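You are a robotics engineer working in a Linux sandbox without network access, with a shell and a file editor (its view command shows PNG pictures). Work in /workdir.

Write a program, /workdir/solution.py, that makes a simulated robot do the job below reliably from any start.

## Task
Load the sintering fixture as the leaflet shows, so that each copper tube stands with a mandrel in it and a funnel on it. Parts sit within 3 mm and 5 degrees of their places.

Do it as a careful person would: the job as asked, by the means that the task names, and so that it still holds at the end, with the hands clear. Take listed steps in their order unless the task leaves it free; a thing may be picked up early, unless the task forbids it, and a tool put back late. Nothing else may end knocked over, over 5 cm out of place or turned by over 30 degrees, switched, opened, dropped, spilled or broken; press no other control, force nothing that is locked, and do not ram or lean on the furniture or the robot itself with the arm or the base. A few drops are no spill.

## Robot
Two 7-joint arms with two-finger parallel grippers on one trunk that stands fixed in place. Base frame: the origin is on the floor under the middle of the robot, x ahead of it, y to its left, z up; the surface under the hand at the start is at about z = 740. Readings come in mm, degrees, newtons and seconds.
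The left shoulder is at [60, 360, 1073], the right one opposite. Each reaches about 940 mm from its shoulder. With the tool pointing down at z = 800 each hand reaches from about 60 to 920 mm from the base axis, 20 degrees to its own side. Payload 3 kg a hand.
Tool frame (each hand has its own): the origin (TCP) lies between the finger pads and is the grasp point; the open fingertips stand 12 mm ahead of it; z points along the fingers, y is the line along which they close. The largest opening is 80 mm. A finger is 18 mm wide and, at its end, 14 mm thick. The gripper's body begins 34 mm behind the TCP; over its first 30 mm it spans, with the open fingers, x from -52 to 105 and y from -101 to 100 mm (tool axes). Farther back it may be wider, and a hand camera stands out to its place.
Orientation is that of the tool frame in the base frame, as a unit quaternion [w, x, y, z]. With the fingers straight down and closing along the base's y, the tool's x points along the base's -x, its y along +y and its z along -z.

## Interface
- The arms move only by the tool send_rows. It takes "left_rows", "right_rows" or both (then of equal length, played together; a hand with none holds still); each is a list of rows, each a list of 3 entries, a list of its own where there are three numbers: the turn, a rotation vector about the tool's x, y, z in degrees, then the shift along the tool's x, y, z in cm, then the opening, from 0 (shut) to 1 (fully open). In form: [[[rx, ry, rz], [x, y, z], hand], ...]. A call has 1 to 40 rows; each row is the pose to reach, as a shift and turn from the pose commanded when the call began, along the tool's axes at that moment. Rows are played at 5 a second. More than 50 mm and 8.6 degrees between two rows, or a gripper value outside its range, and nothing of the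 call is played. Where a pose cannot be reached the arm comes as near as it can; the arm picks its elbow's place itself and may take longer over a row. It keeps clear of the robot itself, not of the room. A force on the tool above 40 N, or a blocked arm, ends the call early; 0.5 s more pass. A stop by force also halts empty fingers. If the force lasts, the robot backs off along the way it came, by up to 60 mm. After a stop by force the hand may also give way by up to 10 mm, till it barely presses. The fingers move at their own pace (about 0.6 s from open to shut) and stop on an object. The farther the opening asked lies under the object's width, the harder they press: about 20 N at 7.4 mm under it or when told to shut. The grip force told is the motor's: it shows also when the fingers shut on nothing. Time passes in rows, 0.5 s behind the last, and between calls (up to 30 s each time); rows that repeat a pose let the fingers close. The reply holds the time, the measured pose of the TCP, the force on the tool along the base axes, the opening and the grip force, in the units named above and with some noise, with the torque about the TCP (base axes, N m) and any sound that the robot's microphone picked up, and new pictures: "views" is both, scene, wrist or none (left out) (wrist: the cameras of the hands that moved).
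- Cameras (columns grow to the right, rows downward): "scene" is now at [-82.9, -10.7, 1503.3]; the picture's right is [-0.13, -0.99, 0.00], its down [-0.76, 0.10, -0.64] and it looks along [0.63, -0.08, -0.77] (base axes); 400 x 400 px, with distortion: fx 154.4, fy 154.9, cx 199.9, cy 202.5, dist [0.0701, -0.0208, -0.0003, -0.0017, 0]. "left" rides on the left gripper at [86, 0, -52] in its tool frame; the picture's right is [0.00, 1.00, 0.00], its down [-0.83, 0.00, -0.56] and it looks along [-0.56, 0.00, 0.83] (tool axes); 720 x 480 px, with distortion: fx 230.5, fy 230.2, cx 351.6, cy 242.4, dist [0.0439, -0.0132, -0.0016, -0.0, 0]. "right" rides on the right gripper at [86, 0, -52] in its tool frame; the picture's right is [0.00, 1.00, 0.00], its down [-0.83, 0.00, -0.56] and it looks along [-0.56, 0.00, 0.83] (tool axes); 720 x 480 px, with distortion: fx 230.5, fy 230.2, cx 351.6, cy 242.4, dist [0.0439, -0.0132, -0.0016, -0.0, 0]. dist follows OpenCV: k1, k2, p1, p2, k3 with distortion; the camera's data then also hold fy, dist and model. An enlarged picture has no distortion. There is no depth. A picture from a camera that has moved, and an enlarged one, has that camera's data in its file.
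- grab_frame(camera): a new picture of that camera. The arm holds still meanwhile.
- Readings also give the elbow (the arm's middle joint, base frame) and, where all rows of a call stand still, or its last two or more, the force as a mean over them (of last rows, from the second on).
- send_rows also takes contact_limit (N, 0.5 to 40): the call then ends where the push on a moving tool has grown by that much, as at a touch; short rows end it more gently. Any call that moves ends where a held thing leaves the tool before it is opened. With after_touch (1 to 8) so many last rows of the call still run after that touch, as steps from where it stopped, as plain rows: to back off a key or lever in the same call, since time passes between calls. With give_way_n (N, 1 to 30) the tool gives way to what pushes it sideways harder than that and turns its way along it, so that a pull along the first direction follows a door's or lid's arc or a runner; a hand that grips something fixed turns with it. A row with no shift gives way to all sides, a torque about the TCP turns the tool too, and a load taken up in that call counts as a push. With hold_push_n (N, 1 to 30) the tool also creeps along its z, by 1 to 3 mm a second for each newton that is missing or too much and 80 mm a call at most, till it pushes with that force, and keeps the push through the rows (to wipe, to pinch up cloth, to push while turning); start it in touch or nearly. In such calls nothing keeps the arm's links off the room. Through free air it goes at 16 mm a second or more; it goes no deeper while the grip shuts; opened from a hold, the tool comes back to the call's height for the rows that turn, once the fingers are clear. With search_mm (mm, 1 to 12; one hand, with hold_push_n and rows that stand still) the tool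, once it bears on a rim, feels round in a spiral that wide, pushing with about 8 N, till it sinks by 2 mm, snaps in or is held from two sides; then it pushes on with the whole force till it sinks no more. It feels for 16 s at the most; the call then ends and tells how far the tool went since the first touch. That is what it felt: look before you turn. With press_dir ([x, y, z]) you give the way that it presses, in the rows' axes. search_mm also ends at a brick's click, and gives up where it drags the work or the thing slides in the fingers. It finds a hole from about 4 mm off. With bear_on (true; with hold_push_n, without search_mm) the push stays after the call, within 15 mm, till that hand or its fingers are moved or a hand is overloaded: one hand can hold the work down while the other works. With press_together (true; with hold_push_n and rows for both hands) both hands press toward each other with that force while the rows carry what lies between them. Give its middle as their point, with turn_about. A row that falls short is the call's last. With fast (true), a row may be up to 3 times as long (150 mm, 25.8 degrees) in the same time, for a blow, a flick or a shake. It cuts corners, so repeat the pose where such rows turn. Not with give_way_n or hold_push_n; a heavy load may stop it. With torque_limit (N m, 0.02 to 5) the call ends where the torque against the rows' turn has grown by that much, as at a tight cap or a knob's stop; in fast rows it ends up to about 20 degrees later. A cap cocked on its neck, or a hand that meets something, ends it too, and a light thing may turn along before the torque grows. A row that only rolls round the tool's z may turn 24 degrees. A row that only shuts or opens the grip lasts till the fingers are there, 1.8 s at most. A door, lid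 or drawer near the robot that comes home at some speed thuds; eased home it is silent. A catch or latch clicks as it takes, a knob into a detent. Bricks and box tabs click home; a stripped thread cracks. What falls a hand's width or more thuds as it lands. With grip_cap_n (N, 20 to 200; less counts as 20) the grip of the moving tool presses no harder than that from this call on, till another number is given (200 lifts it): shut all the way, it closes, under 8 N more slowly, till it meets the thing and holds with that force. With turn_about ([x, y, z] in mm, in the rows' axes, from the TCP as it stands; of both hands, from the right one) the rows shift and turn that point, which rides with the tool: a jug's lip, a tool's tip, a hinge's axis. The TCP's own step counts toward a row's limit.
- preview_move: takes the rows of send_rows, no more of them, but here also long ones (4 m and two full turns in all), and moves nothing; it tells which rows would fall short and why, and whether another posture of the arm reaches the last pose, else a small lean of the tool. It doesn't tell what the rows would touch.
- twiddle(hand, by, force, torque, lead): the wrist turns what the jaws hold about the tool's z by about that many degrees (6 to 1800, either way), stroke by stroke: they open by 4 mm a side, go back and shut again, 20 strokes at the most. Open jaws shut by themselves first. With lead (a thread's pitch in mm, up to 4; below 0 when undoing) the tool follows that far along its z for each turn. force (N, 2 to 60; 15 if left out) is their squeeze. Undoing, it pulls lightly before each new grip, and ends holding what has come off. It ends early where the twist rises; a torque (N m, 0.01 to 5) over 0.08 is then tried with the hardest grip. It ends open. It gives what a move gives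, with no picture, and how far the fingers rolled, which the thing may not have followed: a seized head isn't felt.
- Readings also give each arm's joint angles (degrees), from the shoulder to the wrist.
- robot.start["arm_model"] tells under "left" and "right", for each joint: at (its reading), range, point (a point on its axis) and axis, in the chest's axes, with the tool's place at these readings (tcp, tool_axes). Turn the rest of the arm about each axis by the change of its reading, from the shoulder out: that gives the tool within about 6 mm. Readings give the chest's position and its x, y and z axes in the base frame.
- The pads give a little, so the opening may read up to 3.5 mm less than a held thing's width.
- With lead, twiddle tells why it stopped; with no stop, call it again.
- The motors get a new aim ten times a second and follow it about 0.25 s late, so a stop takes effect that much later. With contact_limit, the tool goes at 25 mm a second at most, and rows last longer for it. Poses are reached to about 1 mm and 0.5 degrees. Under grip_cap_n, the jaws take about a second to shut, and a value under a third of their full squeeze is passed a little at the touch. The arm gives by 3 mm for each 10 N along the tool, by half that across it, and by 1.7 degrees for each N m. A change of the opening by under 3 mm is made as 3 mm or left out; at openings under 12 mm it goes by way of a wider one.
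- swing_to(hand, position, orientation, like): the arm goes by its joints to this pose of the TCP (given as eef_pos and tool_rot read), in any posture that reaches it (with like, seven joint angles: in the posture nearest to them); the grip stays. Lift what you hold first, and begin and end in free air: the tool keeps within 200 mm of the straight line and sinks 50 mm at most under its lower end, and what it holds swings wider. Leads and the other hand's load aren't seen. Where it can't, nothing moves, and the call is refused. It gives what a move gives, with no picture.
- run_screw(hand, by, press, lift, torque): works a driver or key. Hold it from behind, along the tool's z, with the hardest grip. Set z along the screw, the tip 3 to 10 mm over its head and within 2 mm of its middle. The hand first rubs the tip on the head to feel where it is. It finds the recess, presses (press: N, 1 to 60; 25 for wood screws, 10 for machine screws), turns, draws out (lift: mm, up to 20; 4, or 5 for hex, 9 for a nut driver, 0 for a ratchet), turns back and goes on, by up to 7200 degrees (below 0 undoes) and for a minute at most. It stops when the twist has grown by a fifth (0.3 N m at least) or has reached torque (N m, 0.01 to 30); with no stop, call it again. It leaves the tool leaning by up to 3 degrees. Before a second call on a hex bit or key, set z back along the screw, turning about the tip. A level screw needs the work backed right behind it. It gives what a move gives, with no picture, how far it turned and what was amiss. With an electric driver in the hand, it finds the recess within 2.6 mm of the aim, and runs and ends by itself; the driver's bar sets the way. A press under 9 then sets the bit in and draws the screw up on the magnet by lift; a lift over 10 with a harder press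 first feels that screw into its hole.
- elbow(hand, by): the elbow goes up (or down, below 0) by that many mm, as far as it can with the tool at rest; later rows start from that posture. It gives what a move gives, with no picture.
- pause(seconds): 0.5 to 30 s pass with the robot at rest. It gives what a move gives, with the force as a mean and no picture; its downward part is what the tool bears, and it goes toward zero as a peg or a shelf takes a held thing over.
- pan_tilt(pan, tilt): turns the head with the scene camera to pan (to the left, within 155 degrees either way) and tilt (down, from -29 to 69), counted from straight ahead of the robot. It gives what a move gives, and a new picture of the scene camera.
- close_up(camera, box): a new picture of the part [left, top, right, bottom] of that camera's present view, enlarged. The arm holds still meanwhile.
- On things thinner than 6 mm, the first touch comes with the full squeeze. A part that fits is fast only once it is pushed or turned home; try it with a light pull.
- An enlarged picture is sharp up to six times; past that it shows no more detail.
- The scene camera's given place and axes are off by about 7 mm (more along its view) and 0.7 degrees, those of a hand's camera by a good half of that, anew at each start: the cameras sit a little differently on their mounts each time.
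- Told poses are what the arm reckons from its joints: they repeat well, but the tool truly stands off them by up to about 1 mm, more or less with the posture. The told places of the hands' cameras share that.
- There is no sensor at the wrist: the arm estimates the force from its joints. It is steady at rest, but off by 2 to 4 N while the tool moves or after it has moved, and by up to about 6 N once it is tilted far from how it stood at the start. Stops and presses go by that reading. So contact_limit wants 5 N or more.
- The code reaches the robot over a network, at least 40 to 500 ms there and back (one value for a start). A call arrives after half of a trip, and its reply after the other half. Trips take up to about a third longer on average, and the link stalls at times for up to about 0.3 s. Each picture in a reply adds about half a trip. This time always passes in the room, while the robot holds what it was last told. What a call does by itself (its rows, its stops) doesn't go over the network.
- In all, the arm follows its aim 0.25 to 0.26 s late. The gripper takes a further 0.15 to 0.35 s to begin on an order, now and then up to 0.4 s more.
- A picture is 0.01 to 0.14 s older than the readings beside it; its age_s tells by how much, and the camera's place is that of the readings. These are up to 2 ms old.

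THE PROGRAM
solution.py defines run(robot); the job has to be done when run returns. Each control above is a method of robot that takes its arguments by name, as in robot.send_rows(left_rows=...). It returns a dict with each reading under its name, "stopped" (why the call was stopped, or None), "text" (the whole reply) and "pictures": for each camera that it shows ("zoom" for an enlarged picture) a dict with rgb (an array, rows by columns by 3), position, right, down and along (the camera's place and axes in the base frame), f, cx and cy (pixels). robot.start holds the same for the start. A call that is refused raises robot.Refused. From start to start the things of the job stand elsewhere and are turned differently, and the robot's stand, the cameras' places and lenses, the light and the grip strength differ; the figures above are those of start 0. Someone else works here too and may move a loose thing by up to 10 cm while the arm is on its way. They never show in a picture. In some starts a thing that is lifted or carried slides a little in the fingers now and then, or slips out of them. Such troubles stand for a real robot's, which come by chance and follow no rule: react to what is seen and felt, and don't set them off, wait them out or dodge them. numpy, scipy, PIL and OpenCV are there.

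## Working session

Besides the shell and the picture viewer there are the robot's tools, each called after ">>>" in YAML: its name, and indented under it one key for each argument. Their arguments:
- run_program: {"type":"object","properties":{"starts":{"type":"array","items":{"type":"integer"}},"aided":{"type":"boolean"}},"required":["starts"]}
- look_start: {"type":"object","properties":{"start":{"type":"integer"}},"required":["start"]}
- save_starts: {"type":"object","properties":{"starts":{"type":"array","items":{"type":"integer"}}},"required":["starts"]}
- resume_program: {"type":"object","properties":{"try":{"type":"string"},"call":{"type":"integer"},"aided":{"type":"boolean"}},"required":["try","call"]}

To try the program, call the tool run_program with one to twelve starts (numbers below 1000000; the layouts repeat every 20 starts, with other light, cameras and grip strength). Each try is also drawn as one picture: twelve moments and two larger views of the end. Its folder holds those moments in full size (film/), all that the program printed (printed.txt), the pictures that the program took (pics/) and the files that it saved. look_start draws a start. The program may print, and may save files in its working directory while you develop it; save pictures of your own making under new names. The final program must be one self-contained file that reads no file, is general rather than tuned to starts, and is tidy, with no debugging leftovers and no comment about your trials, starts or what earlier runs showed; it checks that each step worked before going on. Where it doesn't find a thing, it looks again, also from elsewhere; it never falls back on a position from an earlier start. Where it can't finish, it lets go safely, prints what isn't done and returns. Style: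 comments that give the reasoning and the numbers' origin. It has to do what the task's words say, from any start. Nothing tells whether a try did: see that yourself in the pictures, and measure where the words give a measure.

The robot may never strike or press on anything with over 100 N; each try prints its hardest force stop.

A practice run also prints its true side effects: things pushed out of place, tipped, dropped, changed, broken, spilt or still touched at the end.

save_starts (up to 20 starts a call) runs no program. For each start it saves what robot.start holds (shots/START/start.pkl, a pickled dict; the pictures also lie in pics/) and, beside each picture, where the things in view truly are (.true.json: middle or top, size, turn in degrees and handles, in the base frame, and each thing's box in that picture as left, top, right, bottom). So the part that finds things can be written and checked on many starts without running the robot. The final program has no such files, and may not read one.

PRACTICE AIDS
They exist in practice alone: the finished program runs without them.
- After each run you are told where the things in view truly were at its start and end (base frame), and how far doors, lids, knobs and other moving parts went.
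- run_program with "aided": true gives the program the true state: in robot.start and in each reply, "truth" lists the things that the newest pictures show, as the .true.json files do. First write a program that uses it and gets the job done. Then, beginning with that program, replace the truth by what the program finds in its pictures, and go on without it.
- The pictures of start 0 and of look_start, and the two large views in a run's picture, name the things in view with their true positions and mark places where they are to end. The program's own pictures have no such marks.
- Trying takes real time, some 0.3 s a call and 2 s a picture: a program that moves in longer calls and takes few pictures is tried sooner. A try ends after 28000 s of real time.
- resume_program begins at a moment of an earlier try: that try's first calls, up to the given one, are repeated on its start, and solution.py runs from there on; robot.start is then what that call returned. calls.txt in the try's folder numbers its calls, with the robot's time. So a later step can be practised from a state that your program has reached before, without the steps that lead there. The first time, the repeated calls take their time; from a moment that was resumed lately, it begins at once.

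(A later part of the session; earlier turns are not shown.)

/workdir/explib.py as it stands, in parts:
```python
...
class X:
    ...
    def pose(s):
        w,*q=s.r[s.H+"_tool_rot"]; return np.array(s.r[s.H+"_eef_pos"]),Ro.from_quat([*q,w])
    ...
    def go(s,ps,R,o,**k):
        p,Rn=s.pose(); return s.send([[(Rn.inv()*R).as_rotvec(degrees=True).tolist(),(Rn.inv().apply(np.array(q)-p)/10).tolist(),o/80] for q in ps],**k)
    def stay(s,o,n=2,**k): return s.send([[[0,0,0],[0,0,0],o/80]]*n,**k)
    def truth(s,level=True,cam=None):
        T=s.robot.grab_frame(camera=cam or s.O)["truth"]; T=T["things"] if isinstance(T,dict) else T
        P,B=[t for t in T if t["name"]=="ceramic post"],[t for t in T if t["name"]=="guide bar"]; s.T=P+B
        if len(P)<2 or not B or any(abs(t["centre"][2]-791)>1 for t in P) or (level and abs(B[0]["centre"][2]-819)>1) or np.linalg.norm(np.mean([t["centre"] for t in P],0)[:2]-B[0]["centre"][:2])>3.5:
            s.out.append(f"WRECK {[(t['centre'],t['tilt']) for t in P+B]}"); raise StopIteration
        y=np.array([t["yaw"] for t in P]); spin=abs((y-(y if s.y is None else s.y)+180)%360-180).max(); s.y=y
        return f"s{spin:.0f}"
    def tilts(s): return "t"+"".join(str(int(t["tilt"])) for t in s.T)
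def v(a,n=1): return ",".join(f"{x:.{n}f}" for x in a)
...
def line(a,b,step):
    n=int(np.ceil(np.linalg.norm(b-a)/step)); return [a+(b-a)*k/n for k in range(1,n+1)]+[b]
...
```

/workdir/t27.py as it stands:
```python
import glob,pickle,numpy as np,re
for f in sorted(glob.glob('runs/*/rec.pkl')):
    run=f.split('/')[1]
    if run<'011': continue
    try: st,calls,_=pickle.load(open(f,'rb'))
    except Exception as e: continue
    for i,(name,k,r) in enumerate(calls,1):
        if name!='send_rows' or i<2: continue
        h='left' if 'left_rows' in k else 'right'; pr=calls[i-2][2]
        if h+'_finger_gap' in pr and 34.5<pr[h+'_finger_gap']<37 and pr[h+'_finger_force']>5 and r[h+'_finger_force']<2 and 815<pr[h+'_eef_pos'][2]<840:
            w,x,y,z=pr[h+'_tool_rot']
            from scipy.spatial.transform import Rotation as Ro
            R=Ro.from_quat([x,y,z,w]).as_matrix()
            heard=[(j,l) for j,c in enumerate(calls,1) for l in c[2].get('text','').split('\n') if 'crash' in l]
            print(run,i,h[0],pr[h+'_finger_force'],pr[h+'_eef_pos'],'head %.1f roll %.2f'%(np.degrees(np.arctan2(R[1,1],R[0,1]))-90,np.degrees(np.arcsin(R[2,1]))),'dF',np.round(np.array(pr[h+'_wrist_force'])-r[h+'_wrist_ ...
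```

```bash
cd /workdir && for r in runs/0{21,22,23,24,25,26,29,30,31,32,33,37,38,39,40}_start34; do echo "== $r: $(sed -n '134,160p' $r/calls.txt | awk '{printf "%s%s ", $2, substr($4,1,1)}' | cut -c1-150)"; sed -n '/^def run/,$p' $r/solution.py | grep -v "^def run\|except\|print\|try:" | tr -s ' ' | tr '\n' ';' | cut -c1-420; echo; tail -c 260 $r/printed.txt | tr '\n' ' '; echo; done
```

```text
== runs/021_start34: 267.1s 267.3c 267.6g 
 r=robot.close_up(camera="right",box=[285, 193, 465, 313]); r=robot.grab_frame(camera="left");


== runs/022_start34: 267.1s 268.4s 268.6c 268.9g 
 r=robot.close_up(camera="right",box=[285, 193, 465, 313]); r=robot.grab_frame(camera="left");


== runs/023_start34: 267.1s 267.3c 269.1p 270.8p 271.9s 272.1c 
 ims=[]; def shot():; p=robot.close_up(camera="right",box=[315,208,435,288])["pictures"]["zoom"]; ims.append(p["rgb"][:,100:620,::-1]); shot(); for _ in range(2):; cv2.imwrite("strip.png",np.hstack(ims));

611.2, -50.7, 827.1] [-0.5, 2.5, -0.5] [-0.09, 0.08, 0.08] .9] stops so far: 1, the hardest at 40 N stopped in row 1 (left hand): the force on the tool passed its limit at 40 N (the readings are from after the stop); the commanded pose is now the measured one 
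== runs/024_start34: 267.1s 267.3c 267.6c 268.9s 269.1c 269.4c 270.6s 270.8c 271.1c 272.8s 273.0c 273.3c 274.7s 274.9c 275.2c 
 ims=[]; def shot():; p=robot.close_up(camera="right",box=[315,208,435,288])["pictures"]["zoom"]; a=p["rgb"][80:440,100:620,::-1]; p=robot.close_up(camera="left",box=[280,290,430,390])["pictures"]["zoom"]; ims.append(np.vstack([a,cv2.resize(p["rgb"][:,:,::-1],(520,347))])); shot(); for o in (30,34,38,50):; cv2.imwrite("strip.png",np.hstack([ims[k] for k in (0,2,3,4)]));

06, 0.24, 0.16] 35.7 36.9 None 34 [611.0, -50.6, 826.9] [1.1, 0.9, -0.7] [-0.06, 0.33, 0.14] 36.0 18.7 None 38 [611.0, -50.5, 826.7] [2.0, 2.5, -0.2] [-0.18, 0.26, 0.12] 38.1 0.1 None 50 [611.2, -50.3, 826.7] [2.1, 2.6, -0.4] [-0.19, 0.27, 0.12] 50.1 0.0 None 
== runs/025_start34: 267.1s 267.3c 268.6s 268.8c 270.2s 270.4c 
 r=robot.start; w,*q=r["left_tool_rot"]; R=Rotation.from_quat([*q,w]).as_matrix(); ims=[]; def go(shifts,o,**k):; r=robot.send_rows(left_rows=[[[0,0,0],(np.array(s)@R/10).tolist(),o/80] for s in shifts],**k); def shot():; r=robot.close_up(camera="right",box=[315,208,435,288]); ims.append(r["pictures"]["zoom"]["rgb"][80:440,100:620,::-1]); T=r["truth"]; T=T["things"] if isinstance(T,dict) else T; shot(); go([(0,0,2)]*

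7  [([610.0, 45.0, 791.0], 146.0, 0), ([610.0, -145.0, 791.0], -169.0, 0), ([611.0, -50.0, 821.0], 90.0, 0)] [610.9, -50.3, 829.0] [0.8, 1.9, -1.0] 49.8  [([610.0, 45.0, 791.0], 146.0, 0), ([610.0, -145.0, 791.0], -169.0, 0), ([610.0, -50.0, 819.0], 90.0, 0)] 
== runs/026_start34: 267.1s 267.3g 269.2s 270.2s 273.5s 274.6s 275.9s 276.1g 277.3s 279.2s 280.9s 282.0s 285.3s 286.4s 287.6s 288.3g 
 S={"r":robot.start}; rng=np.random.default_rng(SEED); out=[]; def pose():; w,*q=S["r"]["left_tool_rot"]; return np.array(S["r"]["left_eef_pos"]),Ro.from_quat([*q,w]); p0,R0=pose(); p0=p0+[-0.6,0.2,0]; def go(ps,R,o,**k):; p,Rn=pose(); S["r"]=robot.send_rows(left_rows=[[(Rn.inv()*R).as_rotvec(degrees=True).tolist(),(Rn.inv().apply(np.array(s)-p)/10).tolist(),o/80] for s in ps],**k); return S["r"]; def stay(o): S["r"]

1:0 1:WRECK [ 0.3 -0.4  0. ] -0.3 [[610.0, 43.0, 791.0], [12452.0, 7498.0, -59978.0], [610.0, -52.0, 807.0]] 
== runs/029_start34: 267.1s 267.3g 268.9s 270.0s 272.8s 273.0g 274.4s 274.6g 275.8s 278.3s 279.8s 280.9s 282.9s 284.5s 285.6s 288.3s 288.6g 
 H="left" if robot.start["left_finger_gap"]<45 else "right"; O="right" if H=="left" else "left"; S={"r":robot.start}; rng=np.random.default_rng(SEED); out=[]; def pose():; w,*q=S["r"][H+"_tool_rot"]; return np.array(S["r"][H+"_eef_pos"]),Ro.from_quat([*q,w]); p0,R0=pose(); p0=p0+P0; def send(rows,name,**k):; r=S["r"]=robot.send_rows(**{H+"_rows":rows},**k); if r["stopped"] and "as much as was asked" not in r["stopped

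1/157 miss WRECK held [([610.0, 45.0, 791.0], 0), ([12452.0, 7498.0, -59978.0], 2), ([611.0, -58.0, 828.0], 5)] 
== runs/030_start34: 267.1s 267.3g 270.8s 274.6s 275.8p 278.9s 280.4s 281.6s 282.7s 284.4s 287.2s 290.6s 291.9p 294.5s 294.7g 295.7s 296.8s 300.1s 300.3g 301.9s 302.1g 303
 H="left" if robot.start["left_finger_gap"]<45 else "right"; O="right" if H=="left" else "left"; S={"r":robot.start}; rng=np.random.default_rng(SEED); out=[]; def pose():; w,*q=S["r"][H+"_tool_rot"]; return np.array(S["r"][H+"_eef_pos"]),Ro.from_quat([*q,w]); p0,R0=pose(); p0=p0+P0; def send(rows,name,**k):; r=S["r"]=robot.send_rows(**{H+"_rows":rows},**k); if r["stopped"] and "as much as was asked" not in r["stopped

twisted 14[ 146. -155.] 1/1 WRECK open [([610.0, 43.0, 791.0], 3), ([12451.0, 7497.0, -59978.0], 1), ([608.0, -52.0, 804.0], 10)] 
== runs/031_start34: 267.1s 267.3c 268.6s 268.8c 270.2s 270.4c 270.7g 
 H="left"; O="right" if H=="left" else "left"; S={"r":robot.start}; rng=np.random.default_rng(SEED); out=[]; def pose():; w,*q=S["r"][H+"_tool_rot"]; return np.array(S["r"][H+"_eef_pos"]),Ro.from_quat([*q,w]); p0,R0=pose(); p0=p0+P0; def send(rows,name,**k):; r=S["r"]=robot.send_rows(**{H+"_rows":rows},**k); if r["stopped"] and "as much as was asked" not in r["stopped"]: out.append("!"+name); return r; def go(ps,R,o,

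== runs/032_start34: 267.1s 267.3c 268.6s 268.8c 270.2s 270.4c 270.7g 271.9s 273.2s 275.5s 275.7g 278.1s 278.3g 280.7s 280.9g 283.4s 283.6g 286.0s 286.2g 288.6s 288.8g 291
 H="left"; O="right" if H=="left" else "left"; S={"r":robot.start}; rng=np.random.default_rng(SEED); out=[]; def pose():; w,*q=S["r"][H+"_tool_rot"]; return np.array(S["r"][H+"_eef_pos"]),Ro.from_quat([*q,w]); p0,R0=pose(); p0=p0+P0; def send(rows,name,**k):; r=S["r"]=robot.send_rows(**{H+"_rows":rows},**k); if r["stopped"] and "as much as was asked" not in r["stopped"]: out.append("!"+name); return r; def go(ps,R,o,

p0 p0 p0 p0 p0 p0 p0 p0 p0 p0 g0 g0 g0 g0 g0 g0 g0 WRECK grip [([611.0, 46.0, 792.0], 3), ([12451.0, 7497.0, -59978.0], 1), ([598.0, -46.0, 836.0], 10)] 
== runs/033_start34: 267.1s 267.3g 268.9s 270.0s 273.3s 274.4s 274.6g 
 H="left" if robot.start["left_finger_gap"]<45 else "right"; O="right" if H=="left" else "left"; S={"r":robot.start}; rng=np.random.default_rng(SEED); out=[]; def pose():; w,*q=S["r"][H+"_tool_rot"]; return np.array(S["r"][H+"_eef_pos"]),Ro.from_quat([*q,w]); p0,R0=pose(); p0=p0+P0; def send(rows,name,**k):; r=S["r"]=robot.send_rows(**{H+"_rows":rows},**k); if r["stopped"] and "as much as was asked" not in r["stopped

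(0.5,0.0) !open WRECK open [([612.0, 45.0, 791.0], 3), ([608.0, -145.0, 791.0], 3), ([610.0, -50.0, 821.0], 4)] 
== runs/037_start34: 267.1s 267.3g 268.6s 268.8g 269.9s 270.1g 271.3s 271.5g 272.8s 273.0g 274.2s 274.4g 275.6s 275.8g 277.0s 277.2g 278.4s 278.6g 279.8s 280.0g 281.2s 281
 for dx in (0,-0.5,-1,-1.5,-2,-2.5,-1):; x.go([p0+[dx,0,1.0]]*2,R0,0); x.truth(False); x.out.append(f"{v((x.pose()[0]-p0))}{x.tilts()}{v(x.T[2]['centre'][:2],0)}"); x.out.append("\n"); for dy in (-1.5,-1,-0.5,0.5,1,1.5,0):; x.go([p0+[-1,dy,1.0]]*2,R0,0); x.truth(False); x.out.append(f"{v((x.pose()[0]-p0))}{x.tilts()}{v(x.T[2]['centre'][:2],0)}");

7t100610,-50 -2.6,-0.1,1.4t110608,-51 -2.4,0.0,1.0t110608,-51 -1.0,-0.5,0.3t000610,-51   -1.2,-1.5,1.3t110610,-52 -0.2,-1.2,0.6t120611,-52 -1.7,-0.3,1.5t010609,-51 -0.7,0.3,1.2t000610,-50 -0.2,1.5,0.6t110610,-49 -1.5,1.5,1.5t110609,-49 -1.4,0.2,0.9t000609,-50 
== runs/038_start34: 267.1s 270.1s 271.8s 274.2s 275.3s 275.5g 277.1s 278.5s 278.7g 
 x=X(robot); p0,R0=x.pose(); o=X(robot,"right"); o.r=robot.swing_to(hand="right",position=[498,-445,900],orientation=[0,0,1,0]); _,R=o.pose(); x.truth(cam="left"); for k in range(14):; e=x.pose()[0]-p0; x.stay(50); x.stay(50,3); x.out.append(f"[{v(e[:2])}"); x.out.append(x.truth(cam="left")+"]"); x.go([p0]*2,R0,50); x.stay(0);

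33.0 [] heard: crash [0.0,0.0 WRECK [([610.0, 45.0, 791.0], 0), ([12452.0, 7498.0, -59978.0], 2), ([617.0, -44.0, 774.0], 0)] 
== runs/039_start34: 267.1s 267.3g 268.5s 269.6s 270.7s 271.9s 272.9s 274.1s 274.3g 275.8s 277.1s 277.4g 278.6s 279.6s 280.7s 281.9s 282.9s 284.1s 286.4s 286.6g 288.7s 290
 x=X(robot); p0,R0=x.pose(); x.truth(); for k,d in enumerate(PLAN):; p=p0+np.r_[d,0.2]; settle(x,p,R0,0 if k==0 else 50); if k: x.stay(0); x.truth(); e=x.pose()[0]-p0; x.out.append(f"[{v(e)} {x.tilts()}"); x.stay(50); x.stay(50,3); x.out.append(x.truth()+"]");

,0.9,2.7 t111 s0] [4.4,1.2,2.9 t111 s0] [4.2,1.6,3.1 t111 s0] [4.2,1.5,3.7 t111 s0] [4.1,0.6,2.9 t111 s0] [4.2,1.4,2.9 t111 s0] [4.1,1.1,2.9 t111 s0] [4.2,1.1,2.7 t111 s0] [4.2,1.3,2.6 t111 s0] [4.3,1.6,3.0 t111 s0] [4.0,1.3,3.7 t111 s0] [4.1,1.6,3.4 t111 s0] 
== runs/040_start34: 267.1s 267.3g 268.5s 269.6s 270.7s 271.9s 272.9s 274.1s 274.3g 275.8s 277.1s 277.4g 279.2s 279.4g 279.8c 280.0c 280.4g 
 x=X(robot,"left"); p0,R0=x.pose(); x.go([p0+Z*20,p0+Z*40,p0+Z*40],R0,70); robot.grab_frame(camera="left"); robot.close_up(camera="left",box=[240,0,480,160]); robot.close_up(camera="left",box=[260,300,440,420]);

'centre': [610.0, -145.0, 791.0], 'size': [18.0, 18.0, 81.0], 'yaw': 163.0, 'tilt': 1, 'foot_top_z': [750.0, 831.0]}, {'name': 'guide bar', 'centre': [615.0, -56.0, 819.0], 'size': [220.0, 36.0, 12.0], 'yaw': 90.0, 'tilt': 1, 'foot_top_z': [813.0, 826.0]}] [] 
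```

```bash
cd /workdir && cat > exp20.py <<'EOF'
def run(robot):
    x=X(robot); p0,R0=x.pose()
    try:
        x.truth()
        for _ in range(4): x.stay(0,38); x.truth()
        x.stay(50); x.stay(50,3); x.out.append(x.truth())
        for k in range(24):
            x.go([p0]*2,R0,50); x.stay(0)
            x.go([p0+4*Z,p0+8*Z,p0+8*Z],R0,0)
            x.go(line(p0+8*Z,p0-6*Z,2.5),R0,0,contact_limit=7); x.out.append("|"+v(x.pose()[0]-p0)); x.stay(50); x.stay(50,3); x.out.append(x.truth())
    except StopIteration: pass
    print(" ".join(x.out))
EOF
cat explib.py exp20.py > solution.py
```

```text
(no output)
```

>>> resume_program:
  try: "048_start66"
  call: 100
  aided: true

```text
start 66: the program ran to its end; ended at 353 s after 110 calls; force stops 0; side effects: sin post0 broken; picture: runs/058_start66/film.png
truly, at the start (base frame, mm): ceramic post middle [463.0, 169.0, 792.0], turned -86.0 degrees; ceramic post middle [466.0, 125.0, 792.0], turned -86.0 degrees; guide bar middle [498.0, -24.0, 746.0], turned 36.0 degrees; swaged tube middle [728.0, 242.0, 801.0], turned -86.0 degrees; swaged tube middle [731.0, 198.0, 801.0], turned -86.0 degrees; swaged tube middle [734.0, 155.0, 801.0], turned -86.0 degrees; steel mandrel middle [703.0, -318.0, 813.0], turned -64.0 degrees; steel mandrel middle [722.0, -357.0, 813.0], turned -64.0 degrees; steel mandrel middle [742.0, -397.0, 813.0], turned -64.0 degrees; powder funnel middle [738.0, 40.0, 765.0], turned 111.0 degrees; powder funnel middle [507.0, -149.0, 765.0], turned -18.0 degrees; powder funnel middle [627.0, -315.0, 765.0], turned -177.0 degrees; tube stand middle [731.0, 198.0, 755.0], turned -86.0 degrees; post stand middle [465.0, 147.0, 755.0], turned -86.0 degrees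; mandrel stand middle [722.0, -357.0, 755.0], turned -64.0 degrees
truly, at the end (base frame, mm): ceramic post middle [12499.0, 8500.0, -59978.0], turned -123.0 degrees; ceramic post middle [660.0, 45.0, 791.0], turned -54.0 degrees; guide bar middle [645.0, -17.0, 774.0], turned 48.0 degrees; swaged tube middle [728.0, 242.0, 801.0], turned -86.0 degrees; swaged tube middle [731.0, 198.0, 801.0], turned -86.0 degrees; swaged tube middle [734.0, 155.0, 801.0], turned -86.0 degrees; steel mandrel middle [703.0, -318.0, 813.0], turned -64.0 degrees; steel mandrel middle [722.0, -357.0, 813.0], turned -64.0 degrees; powder funnel middle [741.0, 39.0, 766.0], turned 113.0 degrees; powder funnel middle [507.0, -149.0, 765.0], turned -18.0 degrees; powder funnel middle [627.0, -315.0, 765.0], turned -177.0 degrees; tube stand middle [731.0, 198.0, 755.0], turned -86.0 degrees; sintering leaflet middle [929.0, 54.0, 873.0], turned -75.0 degrees; post stand middle [464.0, 147.0, 755.0], turned -86.0 degrees; mandrel stand middle [722.0, -357.0, 755.0], turned -64.0 degrees
s1 |0.4,0.6,0.4 s1 |0.6,0.3,0.5 s0 |1.5,0.5,-0.5 s1 |0.7,0.5,-0.3 s0 |0.8,-0.1,0.0 s0 |1.1,0.1,-0.1 s0 |0.2,0.1,-0.1 s0 |0.1,0.5,-0.2 s0 |0.2,0.6,-0.2 s0 |0.9,-0.1,0.1 s0 |-0.1,0.2,-0.3 s0 |0.6,0.4,0.1 s0 |-0.3,0.5,-0.1 s1 |0.9,0.5,0.0 heard: crash WRECK [([12499.0, 8500.0, -59978.0], 2), ([660.0, 45.0, 791.0], 0), ([645.0, -17.0, 774.0], 0)]
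```

```bash
cd /workdir && cat > exp21.py <<'EOF'
def let_go(x,p0,R0):
    if V==0: x.stay(50)
    if V==1:
        p=x.pose()[0]; x.go([p+2.5*Z]*2,R0,0); x.stay(50)
    if V==2:
        for o in (31,34.5,38): x.stay(o,2)
        x.stay(50)
    x.stay(50,2)
def run(robot):
    x=X(robot); p0,R0=x.pose(); k=-1
    try:
        x.truth()
        for k in range(N):
            let_go(x,p0,R0); s=x.truth()
            if int(s[1:])>2: x.out.append(f"{k}:{s}")
            x.go([p0]*2,R0,50); x.stay(0)
            x.go([p0+4*Z,p0+8*Z,p0+8*Z],R0,0)
            x.go(line(p0+8*Z,p0-6*Z,2.5),R0,0,contact_limit=7)
    except StopIteration: pass
    print("V",V,"cycles",k+1," ".join(x.out)[-400:])
EOF
(echo "V=1;N=70"; cat explib.py exp21.py) > solution.py
```

```text
(no output)
```

>>> resume_program:
  try: "048_start66"
  call: 100
  aided: true

```text
start 66: the program ran to its end; ended at 235 s after 45 calls; force stops 1, the hardest at 40 N; side effects: sin post0 broken; sin post1 broken; sin bar is still touched; picture: runs/059_start66/film.png
truly, at the start (base frame, mm): ceramic post middle [463.0, 169.0, 792.0], turned -86.0 degrees; ceramic post middle [466.0, 125.0, 792.0], turned -86.0 degrees; guide bar middle [498.0, -24.0, 746.0], turned 36.0 degrees; swaged tube middle [728.0, 242.0, 801.0], turned -86.0 degrees; swaged tube middle [731.0, 198.0, 801.0], turned -86.0 degrees; swaged tube middle [734.0, 155.0, 801.0], turned -86.0 degrees; steel mandrel middle [703.0, -318.0, 813.0], turned -64.0 degrees; steel mandrel middle [722.0, -357.0, 813.0], turned -64.0 degrees; steel mandrel middle [742.0, -397.0, 813.0], turned -64.0 degrees; powder funnel middle [738.0, 40.0, 765.0], turned 111.0 degrees; powder funnel middle [507.0, -149.0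, 765.0], turned -18.0 degrees; powder funnel middle [627.0, -315.0, 765.0], turned -177.0 degrees; tube stand middle [731.0, 198.0, 755.0], turned -86.0 degrees; post stand middle [465.0, 147.0, 755.0], turned -86.0 degrees; mandrel stand middle [722.0, -357.0, 755.0], turned -64.0 degrees
truly, at the end (base frame, mm): ceramic post middle [12499.0, 8500.0, -59978.0], turned 124.0 degrees; ceramic post middle [12498.0, 7500.0, -59978.0], turned -33.0 degrees; guide bar middle [649.0, -50.0, 821.0], turned 85.0 degrees; swaged tube middle [728.0, 242.0, 801.0], turned -86.0 degrees; swaged tube middle [731.0, 198.0, 801.0], turned -86.0 degrees; swaged tube middle [734.0, 155.0, 801.0], turned -86.0 degrees; steel mandrel middle [703.0, -318.0, 813.0], turned -64.0 degrees; steel mandrel middle [722.0, -357.0, 813.0], turned -64.0 degrees; powder funnel middle [738.0, 40.0, 765.0], turned 111.0 degrees; powder funnel middle [507.0, -149.0, 765.0], turned -17.0 degrees; powder funnel middle [627.0, -315.0, 765.0], turned -177.0 degrees; tube stand middle [731.0, 198.0, 755.0], turned -86.0 degrees; sintering leaflet middle [925.0, 52.0, 873.0], turned -77.0 degrees; post stand middle [464.0, 147.0, 755.0], turned -86.0 degrees; mandrel stand middle [722.0, -357.0, 755.0], turned -64.0 degrees
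V 1 cycles 6 !(right hand): the force on the tool passed  heard: crash, crash WRECK [([12499.0, 8500.0, -59978.0], 2), ([12498.0, 7500.0, -59978.0], 4), ([649.0, -50.0, 821.0], 12)]
```

```bash
cd /workdir && for r in runs/0{27,28,36,41,42,43,44}_*; do [ -f $r/log.txt ] && continue; echo "== $r: $(wc -l < $r/calls.txt)"; tail -c 700 $r/printed.txt | tr '\n' ' '; echo; done; python - <<'EOF'
import glob,pickle,numpy as np,re
for f in sorted(glob.glob('runs/*/printed.txt')):
    t=open(f).read()
    if ('Not finished' in t) and f.split('/')[1]>='010': print(f.split('/')[1],t[:110].replace('\n',' '))
EOF
```

```text
== runs/027_start21: 200
[-70. -40.] 0:1 0:1 0:0 0:0 0:0 0:1 0:0 0:0 0:1 0:0 0:WRECK [ 0.2 -0.6  0. ] -0.2 [[12551.0, 8601.0, -59978.0], [710.0, 143.0, 791.0], [710.0, 48.0, 803.0]] 
== runs/028_start38: 270
[ -18. -169.] 0:0 0:0 0:0 0:0 0:1 0:0 0:1 0:0 0:0 0:1 0:1 0:1 0:0 0:0 0:0 0:0 0:0 0:0 0:0 0:1 
== runs/036_start38: 174
{'name': 'ceramic post', 'centre': [710.0, -145.0, 791.0], 'size': [18.0, 18.0, 81.0], 'yaw': -18.0, 'tilt': 0, 'foot_top_z': [750.0, 831.0]} [1.3,-1.1 F-1,0 t220 s0] [-1.0,0.3 F0,0 t000 s0] [1.6,0.0 F0,0 t220 s0] [-1.1,0.4 F-1,0 t000 s0] [0.9,-0.6 F-0,0 t120 s0] [-0.5,-0.3 F-1,-0 t010 s0] [0.4,1.0 F-1,-1 t121 s0] WRECK [([711.0, -145.0, 791.0], 2), ([710.0, 45.0, 791.0], 0), ([711.0, -51.0, 821.0], 2)] 
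== runs/041_start14: 190
[-169.0, -124.0, 90.0] t000 s0 t000 s0 t000 s0 t000 s0 t000 s1 t000 s0 t000 s0 t000 s0 t000 s0 t000 s0 t000 s0 t000 s0 t000 s0 t000 s0 
== runs/042_start42: 212
[-129.0, -99.0, 90.0] t000 s0 t000 s0 t000 s0 t000 s0 t000 s0 t000 s0 t001 s0 t001 s0 t000 s0 t000 s0 t000 s0 t000 s0 t000 s0 t000 s0 
010_start0 Not finished: slip. 
011_start12 Not finished: a mandrel wouldn't go into its place. 
011_start15 Not finished: a mandrel wouldn't go into its place. 
011_start2 Not finished: not every mandrel could be found and seated. 
011_start9 Not finished: not every tube could be found and seated. 
012_start0 Not finished: a tube no longer looks seated. Not put in: nothing. 
012_start12 Not finished: a tube no longer looks seated. Not put in: nothing. 
012_start15 Not finished: a tube no longer looks seated. Not put in: nothing. 
012_start2 Not finished: a tube no longer looks seated. Not put in: nothing. 
012_start3 Not finished: a tube no longer looks seated. Not put in: nothing. 
012_start9 Not finished: the hand can't get at a mandrel. Not put in: 1 x mandrel, 3 x funnel. 
013_start13 Not finished: a post won't go into its place. Not put in: 2 x post, 1 x guide bar, 3 x tube, 3 x mandrel, 3 x 
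013_start19 Not finished: the hand can't get at a mandrel. Not put in: 1 x mandrel, 3 x funnel. 
015_start12 Not finished: a guide bar won't go into its place. Not put in: 1 x guide bar, 3 x tube, 3 x mandrel, 3 x funne
015_start15 Not finished: a mandrel no longer looks seated. Not put in: nothing. 
015_start9 Not finished: a tube no longer looks seated. Not put in: nothing. 
019_start31 Not finished: the hand can't get at a post. Not put in: 1 x post, 1 x guide bar, 3 x tube, 3 x mandrel, 3 x fu
019_start34 Not finished: the hand can't get at a post. Not put in: 1 x post, 1 x guide bar, 3 x tube, 3 x mandrel, 3 x fu
019_start36 Not finished: a post can't be found. Not put in: 1 x post, 1 x guide bar, 3 x tube, 3 x mandrel, 3 x funnel. 
019_start38 Not finished: a post can't be found. Not put in: 1 x post, 1 x guide bar, 3 x tube, 3 x mandrel, 3 x funnel. 
020_start31 Not finished: a post can't be found. Not put in: 1 x post, 1 x guide bar, 3 x tube, 3 x mandrel, 3 x funnel. 
020_start34 Not finished: a guide bar can't be found. Not put in: 1 x guide bar, 3 x tube, 3 x mandrel, 3 x funnel. 
020_start36 Not finished: a post can't be found. Not put in: 1 x post, 1 x guide bar, 3 x tube, 3 x mandrel, 3 x funnel. 
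020_start38 Not finished: a mandrel won't go into its place. Not put in: 1 x mandrel, 3 x funnel. 
034_start14 Not finished: a funnel can't be found. Not put in: 1 x funnel. 
035_start41 Not finished: a funnel won't go into its place. Not put in: 1 x funnel. 
035_start42 Not finished: an arm can't reach a pose. Not put in: 3 x tube, 3 x mandrel, 3 x funnel. 
043_start46 Not finished: a funnel can't be found. Not put in: 1 x funnel. 
043_start47 Not finished: an arm can't reach a pose. Not put in: 3 x funnel. Traceback (most recent call last):   File "so
043_start61 Not finished: an arm can't reach a pose. Not put in: 3 x funnel. 
044_start48 Not finished: a funnel can't be found. Not put in: 1 x funnel. 
044_start67 Not finished: a funnel can't be found. Not put in: 1 x funnel. 
044_start81 Not finished: a funnel can't be found. Not put in: 1 x funnel. 
045_start101 Not finished: no further post is to be found in reach. Not put in: 1 x post, 1 x guide bar, 3 x tube, 3 x mand
048_start66 Not finished: something was heard to break. Not put in: 3 x tube, 3 x mandrel, 3 x funnel. 
```

```bash
cd /workdir && cat > exp22.py <<'EOF'
def run(robot):
    x=X(robot); p0,R0=x.pose(); k=-1; c=p0+[-0.7,-0.8,0]; d=np.array([*D,0.0]); ts=""
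    try:
        x.truth(); x.go([p0+4*Z,c+8*Z+d,c+8*Z+d],R0,0)
        for k in range(N):
            x.go(line(c+d+8*Z,c+d-6*Z,2.5),R0,0,contact_limit=7); e=x.pose()[0]-c
            if k<6: x.truth(False); ts+=x.tilts()+f"({v(e)}) "
            x.stay(50); x.stay(50,2); s=x.truth()
            if int(s[1:])>2: x.out.append(f"{k}:{s}")
            x.go([c+d*[1,0.3,0]]*2,R0,50); x.stay(0)
            x.go([c+4*Z+d*[1,0.6,0],c+8*Z+d,c+8*Z+d],R0,0)
    except StopIteration: x.out.append(v(e))
    print("D",D,"cycles",k+1,ts," ".join(x.out)[-400:])
EOF
(echo "D=(0,-1.2);N=70"; cat explib.py exp22.py) > solution.py
```

```text
(no output)
```

>>> resume_program:
  try: "048_start66"
  call: 100
  aided: true

```text
start 66: the program ran to its end; ended at 185 s after 7 calls; force stops 0; side effects: none; picture: runs/060_start66/film.png
truly, at the start (base frame, mm): ceramic post middle [463.0, 169.0, 792.0], turned -86.0 degrees; ceramic post middle [466.0, 125.0, 792.0], turned -86.0 degrees; guide bar middle [498.0, -24.0, 746.0], turned 36.0 degrees; swaged tube middle [728.0, 242.0, 801.0], turned -86.0 degrees; swaged tube middle [731.0, 198.0, 801.0], turned -86.0 degrees; swaged tube middle [734.0, 155.0, 801.0], turned -86.0 degrees; steel mandrel middle [703.0, -318.0, 813.0], turned -64.0 degrees; steel mandrel middle [722.0, -357.0, 813.0], turned -64.0 degrees; steel mandrel middle [742.0, -397.0, 813.0], turned -64.0 degrees; powder funnel middle [738.0, 40.0, 765.0], turned 111.0 degrees; powder funnel middle [507.0, -149.0, 765.0], turned -18.0 degrees; powder funnel middle [627.0, -315.0, 765.0], turned -177.0 degrees; tube stand middle [731.0, 198.0, 755.0], turned -86.0 degrees; post stand middle [465.0, 147.0, 755.0], turned -86.0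 degrees; mandrel stand middle [722.0, -357.0, 755.0], turned -64.0 degrees
truly, at the end (base frame, mm): ceramic post middle [659.0, -145.0, 791.0], turned -101.0 degrees; ceramic post middle [672.0, 48.0, 808.0], turned 43.0 degrees; guide bar middle [663.0, -51.0, 829.0], turned 87.0 degrees; swaged tube middle [728.0, 242.0, 801.0], turned -86.0 degrees; swaged tube middle [731.0, 198.0, 801.0], turned -86.0 degrees; swaged tube middle [734.0, 155.0, 801.0], turned -86.0 degrees; steel mandrel middle [703.0, -318.0, 813.0], turned -64.0 degrees; steel mandrel middle [722.0, -357.0, 813.0], turned -64.0 degrees; powder funnel middle [738.0, 40.0, 765.0], turned 111.0 degrees; powder funnel middle [507.0, -149.0, 765.0], turned -18.0 degrees; powder funnel middle [627.0, -315.0, 765.0], turned -177.0 degrees; tube stand middle [731.0, 198.0, 755.0], turned -86.0 degrees; sintering leaflet middle [925.0, 52.0, 873.0], turned -77.0 degrees; post stand middle [464.0, 147.0, 755.0], turned -86.0 degrees; mandrel stand middle [722.0, -357.0, 755.0], turned -64.0 degrees
D (0, -1.2) cycles 1 t000(0.3,-0.3,0.1)  WRECK [([659.0, -145.0, 791.0], 2), ([672.0, 48.0, 808.0], 13), ([663.0, -51.0, 829.0], 8)] 0.3,-0.3,0.1
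```

```bash
cd /workdir && cat > exp23.py <<'EOF'
def run(robot):
    x=X(robot); p0,R0=x.pose()
    for k in range(14):
        x.r=robot.pause(seconds=1.0); p,R=x.pose()
        print(x.r["clock"],v(x.f),v(x.r[x.H+"_ft_torque"],2),x.gap,x.r[x.H+"_finger_force"],v(p-p0),v((R*R0.inv()).as_rotvec(degrees=True),1))
    try: x.stay(50); x.stay(50,2); print(x.truth())
    except StopIteration: print(x.out)
EOF
cat explib.py exp23.py > solution.py
```

```text
(no output)
```

>>> resume_program:
  try: "048_start66"
  call: 100
  aided: true

```text
start 66: the program ran to its end; ended at 205 s after 17 calls; force stops 0; side effects: none; picture: runs/061_start66/film.png
truly, at the start (base frame, mm): ceramic post middle [463.0, 169.0, 792.0], turned -86.0 degrees; ceramic post middle [466.0, 125.0, 792.0], turned -86.0 degrees; guide bar middle [498.0, -24.0, 746.0], turned 36.0 degrees; swaged tube middle [728.0, 242.0, 801.0], turned -86.0 degrees; swaged tube middle [731.0, 198.0, 801.0], turned -86.0 degrees; swaged tube middle [734.0, 155.0, 801.0], turned -86.0 degrees; steel mandrel middle [703.0, -318.0, 813.0], turned -64.0 degrees; steel mandrel middle [722.0, -357.0, 813.0], turned -64.0 degrees; steel mandrel middle [742.0, -397.0, 813.0], turned -64.0 degrees; powder funnel middle [738.0, 40.0, 765.0], turned 111.0 degrees; powder funnel middle [507.0, -149.0, 765.0], turned -18.0 degrees; powder funnel middle [627.0, -315.0, 765.0], turned -177.0 degrees; tube stand middle [731.0, 198.0, 755.0], turned -86.0 degrees; post stand middle [465.0, 147.0, 755.0], turned -86.0 degrees; mandrel stand middle [722.0, -357.0, 755.0], turned -64.0 degrees
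truly, at the end (base frame, mm): ceramic post middle [660.0, -145.0, 791.0], turned -116.0 degrees; ceramic post middle [660.0, 45.0, 791.0], turned -85.0 degrees; guide bar middle [660.0, -50.0, 819.0], turned 90.0 degrees; swaged tube middle [728.0, 242.0, 801.0], turned -86.0 degrees; swaged tube middle [731.0, 198.0, 801.0], turned -86.0 degrees; swaged tube middle [734.0, 155.0, 801.0], turned -86.0 degrees; steel mandrel middle [703.0, -318.0, 813.0], turned -64.0 degrees; steel mandrel middle [722.0, -357.0, 813.0], turned -64.0 degrees; powder funnel middle [738.0, 40.0, 765.0], turned 111.0 degrees; powder funnel middle [507.0, -149.0, 765.0], turned -18.0 degrees; powder funnel middle [627.0, -315.0, 765.0], turned -177.0 degrees; tube stand middle [731.0, 198.0, 755.0], turned -86.0 degrees; sintering leaflet middle [925.0, 52.0, 873.0], turned -77.0 degrees; post stand middle [464.0, 147.0, 755.0], turned -86.0 degrees; mandrel stand middle [722.0, -357.0, 755.0], turned -64.0 degrees
178.8 -0.5,0.3,0.1 -0.05,0.16,-0.10 35.7 35.6 0.1,-0.1,0.0 0.0,-0.2,0.0
180.6 -0.4,0.4,-0.4 0.03,0.16,-0.06 35.7 35.3 0.1,-0.2,0.0 0.0,0.0,0.0
182.3 -0.6,0.2,0.9 -0.08,0.18,-0.11 35.7 34.7 0.1,-0.2,0.0 0.1,-0.1,0.0
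184.1 -0.4,0.5,-1.0 0.08,0.11,-0.06 35.7 35.2 0.1,-0.2,0.0 0.1,-0.1,0.0
185.8 -0.7,0.0,0.5 0.24,0.08,-0.07 35.7 34.8 0.1,-0.1,0.0 0.1,-0.1,0.0
187.6 -0.8,-0.1,0.4 0.16,0.08,-0.07 35.7 35.1 0.1,-0.1,0.0 0.1,-0.1,0.0
189.3 -1.3,0.3,1.8 -0.14,0.08,-0.16 35.7 34.9 0.1,-0.1,0.0 0.1,-0.1,0.0
191.1 -1.6,0.1,1.6 -0.23,0.06,-0.16 35.7 34.5 0.1,-0.1,0.0 0.1,-0.1,0.0
192.9 -1.0,1.1,0.3 0.14,-0.08,-0.05 35.7 35.6 0.1,-0.1,0.0 0.1,-0.1,0.0
194.7 -1.4,0.4,0.4 0.06,-0.12,-0.07 35.7 34.9 0.1,-0.2,0.0 0.1,-0.1,0.0
196.5 -1.4,0.5,0.3 0.10,-0.12,-0.06 35.7 34.7 0.1,-0.2,0.0 0.1,-0.1,0.0
198.2 -1.3,0.4,0.5 0.09,-0.10,-0.06 35.7 34.3 0.1,-0.2,0.0 0.1,-0.1,0.0
200.0 -1.2,0.4,0.4 0.13,-0.11,-0.05 35.7 34.9 0.1,-0.2,0.0 0.1,-0.1,0.0
201.8 -1.3,0.5,0.3 0.09,-0.12,-0.06 35.7 35.2 0.1,-0.2,0.0 0.1,-0.1,0.0
s0
```

```bash
cd /workdir && cat > exp24.py <<'EOF'
def series(x,n):
    F=[]
    for k in range(n):
        x.r=x.robot.pause(seconds=0.5); F.append([x.f[2],x.r[x.H+"_ft_torque"][0]*10])
    F=np.array(F); return " ".join(f"{a:.1f}/{b:.1f}" for a,b in F)
def run(robot):
    x=X(robot); p0,R0=x.pose(); print(series(x,18))
    try:
        for k in range(4):
            x.stay(50); x.stay(50,2); print(x.truth())
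            x.go([p0]*2,R0,50); x.stay(0)
            x.go([p0+4*Z,p0+8*Z,p0+8*Z],R0,0)
            if k==0: print("air",series(x,10))
            x.go(line(p0+8*Z,p0-6*Z,2.5),R0,0,contact_limit=7)
            print(series(x,12))
    except StopIteration: print(x.out)
EOF
cat explib.py exp24.py > solution.py
```

```text
(no output)
```

>>> resume_program:
  try: "048_start66"
  call: 100
  aided: true

```text
start 66: the program ran to its end; ended at 241 s after 50 calls; force stops 1, the hardest at 40 N; side effects: sin post0 broken; sin post1 broken; bit~0/7 is still touched; bit~1/0 is still touched; picture: runs/062_start66/film.png
truly, at the start (base frame, mm): ceramic post middle [463.0, 169.0, 792.0], turned -86.0 degrees; ceramic post middle [466.0, 125.0, 792.0], turned -86.0 degrees; guide bar middle [498.0, -24.0, 746.0], turned 36.0 degrees; swaged tube middle [728.0, 242.0, 801.0], turned -86.0 degrees; swaged tube middle [731.0, 198.0, 801.0], turned -86.0 degrees; swaged tube middle [734.0, 155.0, 801.0], turned -86.0 degrees; steel mandrel middle [703.0, -318.0, 813.0], turned -64.0 degrees; steel mandrel middle [722.0, -357.0, 813.0], turned -64.0 degrees; steel mandrel middle [742.0, -397.0, 813.0], turned -64.0 degrees; powder funnel middle [738.0, 40.0, 765.0], turned 111.0 degrees; powder funnel middle [507.0, -149.0, 765.0], turned -18.0 degrees; powder funnel middle [627.0, -315.0, 765.0], turned -177.0 degrees; tube stand middle [731.0, 198.0, 755.0], turned -86.0 degrees; post stand middle [465.0, 147.0, 755.0], turned -86.0 degrees; mandrel stand middle [722.0, -357.0, 755.0], turned -64.0 degrees
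truly, at the end (base frame, mm): ceramic post middle [12501.0, 8500.0, -59978.0], turned -122.0 degrees; ceramic post middle [12500.0, 7500.0, -59978.0], turned -119.0 degrees; guide bar middle [660.0, -93.0, 774.0], turned 59.0 degrees; swaged tube middle [728.0, 242.0, 801.0], turned -86.0 degrees; swaged tube middle [731.0, 198.0, 801.0], turned -86.0 degrees; swaged tube middle [734.0, 155.0, 801.0], turned -86.0 degrees; steel mandrel middle [703.0, -318.0, 813.0], turned -64.0 degrees; steel mandrel middle [722.0, -357.0, 813.0], turned -64.0 degrees; powder funnel middle [738.0, 40.0, 765.0], turned 111.0 degrees; powder funnel middle [507.0, -149.0, 765.0], turned -18.0 degrees; powder funnel middle [627.0, -315.0, 765.0], turned -177.0 degrees; tube stand middle [731.0, 198.0, 755.0], turned -86.0 degrees; sintering leaflet middle [925.0, 52.0, 873.0], turned -77.0 degrees; post stand middle [464.0, 147.0, 755.0], turned -86.0 degrees; mandrel stand middle [722.0, -357.0, 755.0], turned -64.0 degrees
0.1/-0.1 -0.1/0.7 -0.1/0.9 -0.6/0.7 -0.5/1.4 -0.6/0.6 -0.5/1.1 0.2/2.2 0.6/1.8 0.0/2.0 0.2/1.9 0.0/0.5 0.3/1.2 0.4/0.5 0.3/0.8 0.5/1.0 0.3/0.7 0.1/0.7
s0
air -0.1/-0.6 -0.2/-0.7 -0.2/-0.8 -0.4/-0.9 -0.1/-0.6 -0.1/-0.8 -0.1/-0.8 -0.3/-0.8 -0.3/-0.9 -0.3/-0.8
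0.5/-0.2 -0.3/0.5 -0.3/2.0 -0.1/1.3 0.8/2.0 -0.2/2.1 0.1/1.4 0.1/1.4 0.1/1.4 0.2/1.7 0.0/1.3 0.1/1.9
['!(right hand): the force on the tool passed ', 'heard: crash, crash, thud', 'WRECK [([12501.0, 8500.0, -59978.0], 2), ([12500.0, 7500.0, -59978.0], 1), ([660.0, -93.0, 774.0], 180)]']
```

```bash
cd /workdir && (echo "V=2;N=70"; cat explib.py exp21.py) > solution.py
```

```text
(no output)
```

>>> resume_program:
  try: "048_start66"
  call: 100
  aided: true

```text
start 66: the program ran to its end; ended at 698 s after 377 calls; force stops 1, the hardest at 40 N; side effects: sin post0 broken; picture: runs/063_start66/film.png
truly, at the start (base frame, mm): ceramic post middle [463.0, 169.0, 792.0], turned -86.0 degrees; ceramic post middle [466.0, 125.0, 792.0], turned -86.0 degrees; guide bar middle [498.0, -24.0, 746.0], turned 36.0 degrees; swaged tube middle [728.0, 242.0, 801.0], turned -86.0 degrees; swaged tube middle [731.0, 198.0, 801.0], turned -86.0 degrees; swaged tube middle [734.0, 155.0, 801.0], turned -86.0 degrees; steel mandrel middle [703.0, -318.0, 813.0], turned -64.0 degrees; steel mandrel middle [722.0, -357.0, 813.0], turned -64.0 degrees; steel mandrel middle [742.0, -397.0, 813.0], turned -64.0 degrees; powder funnel middle [738.0, 40.0, 765.0], turned 111.0 degrees; powder funnel middle [507.0, -149.0, 765.0], turned -18.0 degrees; powder funnel middle [627.0, -315.0, 765.0], turned -177.0 degrees; tube stand middle [731.0, 198.0, 755.0], turned -86.0 degrees; post stand middle [465.0, 147.0, 755.0], turned -86.0 degrees; mandrel stand middle [722.0, -357.0, 755.0], turned -64.0 degrees
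truly, at the end (base frame, mm): ceramic post middle [12501.0, 8499.0, -59978.0], turned -79.0 degrees; ceramic post middle [763.0, -1.0, 755.0], turned 71.0 degrees; guide bar middle [726.0, -60.0, 746.0], turned 91.0 degrees; swaged tube middle [728.0, 242.0, 801.0], turned -86.0 degrees; swaged tube middle [731.0, 198.0, 801.0], turned -86.0 degrees; swaged tube middle [734.0, 155.0, 801.0], turned -86.0 degrees; steel mandrel middle [703.0, -318.0, 813.0], turned -64.0 degrees; steel mandrel middle [722.0, -357.0, 813.0], turned -64.0 degrees; powder funnel middle [793.0, 52.0, 755.0], turned 108.0 degrees; powder funnel middle [507.0, -149.0, 765.0], turned -18.0 degrees; powder funnel middle [627.0, -315.0, 765.0], turned -177.0 degrees; tube stand middle [731.0, 198.0, 755.0], turned -86.0 degrees; sintering leaflet middle [925.0, 52.0, 873.0], turned -77.0 degrees; post stand middle [464.0, 147.0, 755.0], turned -86.0 degrees; mandrel stand middle [722.0, -357.0, 755.0], turned -64.0 degrees
V 2 cycles 38 1:s105 !(right hand): the force on the tool passed  heard: crash WRECK [([12501.0, 8499.0, -59978.0], 4), ([763.0, -1.0, 755.0], 74), ([726.0, -60.0, 746.0], 180)]
```

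```bash
cd /workdir && python t27.py | grep "start21\|start38\|start14\|start34\|start42\|start66" | cut -c1-150; cat > exp25.py <<'EOF'
def bar(x):
    T=x.robot.grab_frame(camera=x.H)["truth"]; T=T["things"] if isinstance(T,dict) else T
    b=[t for t in T if t["name"]=="guide bar"][0]; return np.array([*b["centre"],b["yaw"]])
def run(robot):
    x=X(robot); p0,R0=x.pose()
    up=p0+30*Z; t=np.array([545,0,p0[2]-73]); tu=np.array([545,0,up[2]])
    x.go([p0+10*Z,up]+line(up,tu,45)+line(tu,t+8*Z,35),R0,0); last=None
    for k in range(110):
        x.go(line(t+8*Z,t-6*Z,2.5),R0,0,contact_limit=7)
        x.stay(50); b=bar(x)
        if last is not None and abs(b-last).max()>2: x.out.append(f"{k}:{b-last}")
        last=b
        if len(x.out)>5: break
        x.go([t]*2,R0,50); x.stay(0); x.go([t+4*Z,t+8*Z],R0,0)
    print(k," ".join(x.out))
EOF
cat explib.py exp25.py > solution.py
```

```text
018_start21 125 l 30.0 [710.6, 49.4, 826.1] head -90.8 roll -0.16 dF [-0. -1. -0.] []
020_start34 135 l 36.9 [611.0, -50.3, 827.0] head -89.8 roll 0.02 dF [-1. -1. -0.] []
020_start38 130 r 38.9 [710.4, -48.3, 825.1] head 90.0 roll 0.08 dF [-1.  0. -0.] []
034_start14 108 l 27.2 [610.5, -51.3, 829.2] head -90.2 roll 0.14 dF [ 0.  1. -1.] []
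035_start42 130 r 35.5 [660.2, -131.6, 827.9] head -269.7 roll -0.03 dF [-0.  0.  0.] [(150, 'heard: crash')]
048_start66 101 r 35.2 [661.0, -49.0, 829.1] head -269.8 roll 0.10 dF [-1.  0. -2.] [(101, 'heard: crash')]
```

>>> resume_program:
  try: "048_start66"
  call: 100
  aided: true

```text
start 66: the program ran to its end; ended at 1087 s after 661 calls; force stops 0; side effects: sin bar is still touched; picture: runs/064_start66/film.png
truly, at the start (base frame, mm): ceramic post middle [463.0, 169.0, 792.0], turned -86.0 degrees; ceramic post middle [466.0, 125.0, 792.0], turned -86.0 degrees; guide bar middle [498.0, -24.0, 746.0], turned 36.0 degrees; swaged tube middle [728.0, 242.0, 801.0], turned -86.0 degrees; swaged tube middle [731.0, 198.0, 801.0], turned -86.0 degrees; swaged tube middle [734.0, 155.0, 801.0], turned -86.0 degrees; steel mandrel middle [703.0, -318.0, 813.0], turned -64.0 degrees; steel mandrel middle [722.0, -357.0, 813.0], turned -64.0 degrees; steel mandrel middle [742.0, -397.0, 813.0], turned -64.0 degrees; powder funnel middle [738.0, 40.0, 765.0], turned 111.0 degrees; powder funnel middle [507.0, -149.0, 765.0], turned -18.0 degrees; powder funnel middle [627.0, -315.0, 765.0], turned -177.0 degrees; tube stand middle [731.0, 198.0, 755.0], turned -86.0 degrees; post stand middle [465.0, 147.0, 755.0], turned -86.0 degrees; mandrel stand middle [722.0, -357.0, 755.0], turned -64.0 degrees
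truly, at the end (base frame, mm): ceramic post middle [660.0, -145.0, 791.0], turned -116.0 degrees; ceramic post middle [660.0, 45.0, 791.0], turned -85.0 degrees; guide bar middle [545.0, 66.0, 754.0], turned 89.0 degrees; swaged tube middle [728.0, 242.0, 801.0], turned -86.0 degrees; swaged tube middle [731.0, 198.0, 801.0], turned -86.0 degrees; swaged tube middle [734.0, 155.0, 801.0], turned -86.0 degrees; powder funnel middle [738.0, 40.0, 765.0], turned 111.0 degrees; powder funnel middle [507.0, -149.0, 765.0], turned -18.0 degrees; powder funnel middle [627.0, -315.0, 765.0], turned -177.0 degrees; post stand middle [464.0, 147.0, 755.0], turned -86.0 degrees; tube stand middle [731.0, 198.0, 755.0], turned -86.0 degrees; sintering leaflet middle [925.0, 52.0, 873.0], turned -77.0 degrees; mandrel stand middle [722.0, -357.0, 755.0], turned -64.0 degrees
109
```

```bash
cd /workdir && cat > exp26.py <<'EOF'
def run(robot):
    x=X(robot); p0,R0=x.pose(); k=-1
    try:
        x.truth()
        for k in range(N):
            x.stay(O[k%len(O)],3)
            if k<8: x.out.append(f"{O[k%len(O)]}:{x.gap}/{x.r[x.H+'_finger_force']}")
            x.out.append("."); n=len(x.out)
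            x.stay(50); s=x.truth()
            if len(x.out)==n: x.out.pop()
            if int(s[1:])>2: x.out.append(f"{k}:{s}")
            x.go([p0]*2,R0,50); x.stay(0)
            x.go([p0+4*Z,p0+8*Z-[0,0.5,0],p0+8*Z-[0,0.5,0]],R0,0)
            x.go(line(p0+8*Z-[0,0.5,0],p0-6*Z-[0,0.5,0],2.5),R0,0,contact_limit=7)
    except StopIteration: pass
    print("cycles",k+1," ".join(x.out)[-600:])
EOF
(echo "O=[35.7,35.4,36.0,35.0];N=100"; cat explib.py exp26.py) > solution.py
```

```text
(no output)
```

>>> resume_program:
  try: "048_start66"
  call: 100
  aided: true

```text
start 66: the program ran to its end; ended at 361 s after 130 calls; force stops 1, the hardest at 42 N; side effects: none; picture: runs/065_start66/film.png
truly, at the start (base frame, mm): ceramic post middle [463.0, 169.0, 792.0], turned -86.0 degrees; ceramic post middle [466.0, 125.0, 792.0], turned -86.0 degrees; guide bar middle [498.0, -24.0, 746.0], turned 36.0 degrees; swaged tube middle [728.0, 242.0, 801.0], turned -86.0 degrees; swaged tube middle [731.0, 198.0, 801.0], turned -86.0 degrees; swaged tube middle [734.0, 155.0, 801.0], turned -86.0 degrees; steel mandrel middle [703.0, -318.0, 813.0], turned -64.0 degrees; steel mandrel middle [722.0, -357.0, 813.0], turned -64.0 degrees; steel mandrel middle [742.0, -397.0, 813.0], turned -64.0 degrees; powder funnel middle [738.0, 40.0, 765.0], turned 111.0 degrees; powder funnel middle [507.0, -149.0, 765.0], turned -18.0 degrees; powder funnel middle [627.0, -315.0, 765.0], turned -177.0 degrees; tube stand middle [731.0, 198.0, 755.0], turned -86.0 degrees; post stand middle [465.0, 147.0, 755.0], turned -86.0 degrees; mandrel stand middle [722.0, -357.0, 755.0], turned -64.0 degrees
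truly, at the end (base frame, mm): ceramic post middle [653.0, -147.0, 777.0], turned 108.0 degrees; ceramic post middle [660.0, 43.0, 791.0], turned -146.0 degrees; guide bar middle [662.0, -53.0, 806.0], turned 91.0 degrees; swaged tube middle [728.0, 242.0, 801.0], turned -86.0 degrees; swaged tube middle [731.0, 198.0, 801.0], turned -86.0 degrees; swaged tube middle [734.0, 155.0, 801.0], turned -86.0 degrees; steel mandrel middle [703.0, -318.0, 813.0], turned -64.0 degrees; steel mandrel middle [722.0, -357.0, 813.0], turned -64.0 degrees; powder funnel middle [738.0, 40.0, 765.0], turned 111.0 degrees; powder funnel middle [507.0, -149.0, 765.0], turned -18.0 degrees; powder funnel middle [627.0, -315.0, 765.0], turned -177.0 degrees; tube stand middle [731.0, 198.0, 755.0], turned -86.0 degrees; sintering leaflet middle [925.0, 52.0, 873.0], turned -77.0 degrees; post stand middle [464.0, 147.0, 755.0], turned -86.0 degrees; mandrel stand middle [722.0, -357.0, 755.0], turned -64.0 degrees
cycles 19 35.7:36.0/1.1 0:s39 35.4:35.8/34.9 36.0:36.1/1.5 35.0:35.8/21.3 35.7:36.0/0.9 35.4:35.8/35.4 36.0:36.0/0.6 35.0:35.8/21.5 !(right hand): the force on the tool passed  . WRECK [([653.0, -147.0, 777.0], 90), ([660.0, 43.0, 791.0], 3), ([662.0, -53.0, 806.0], 9)]
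```

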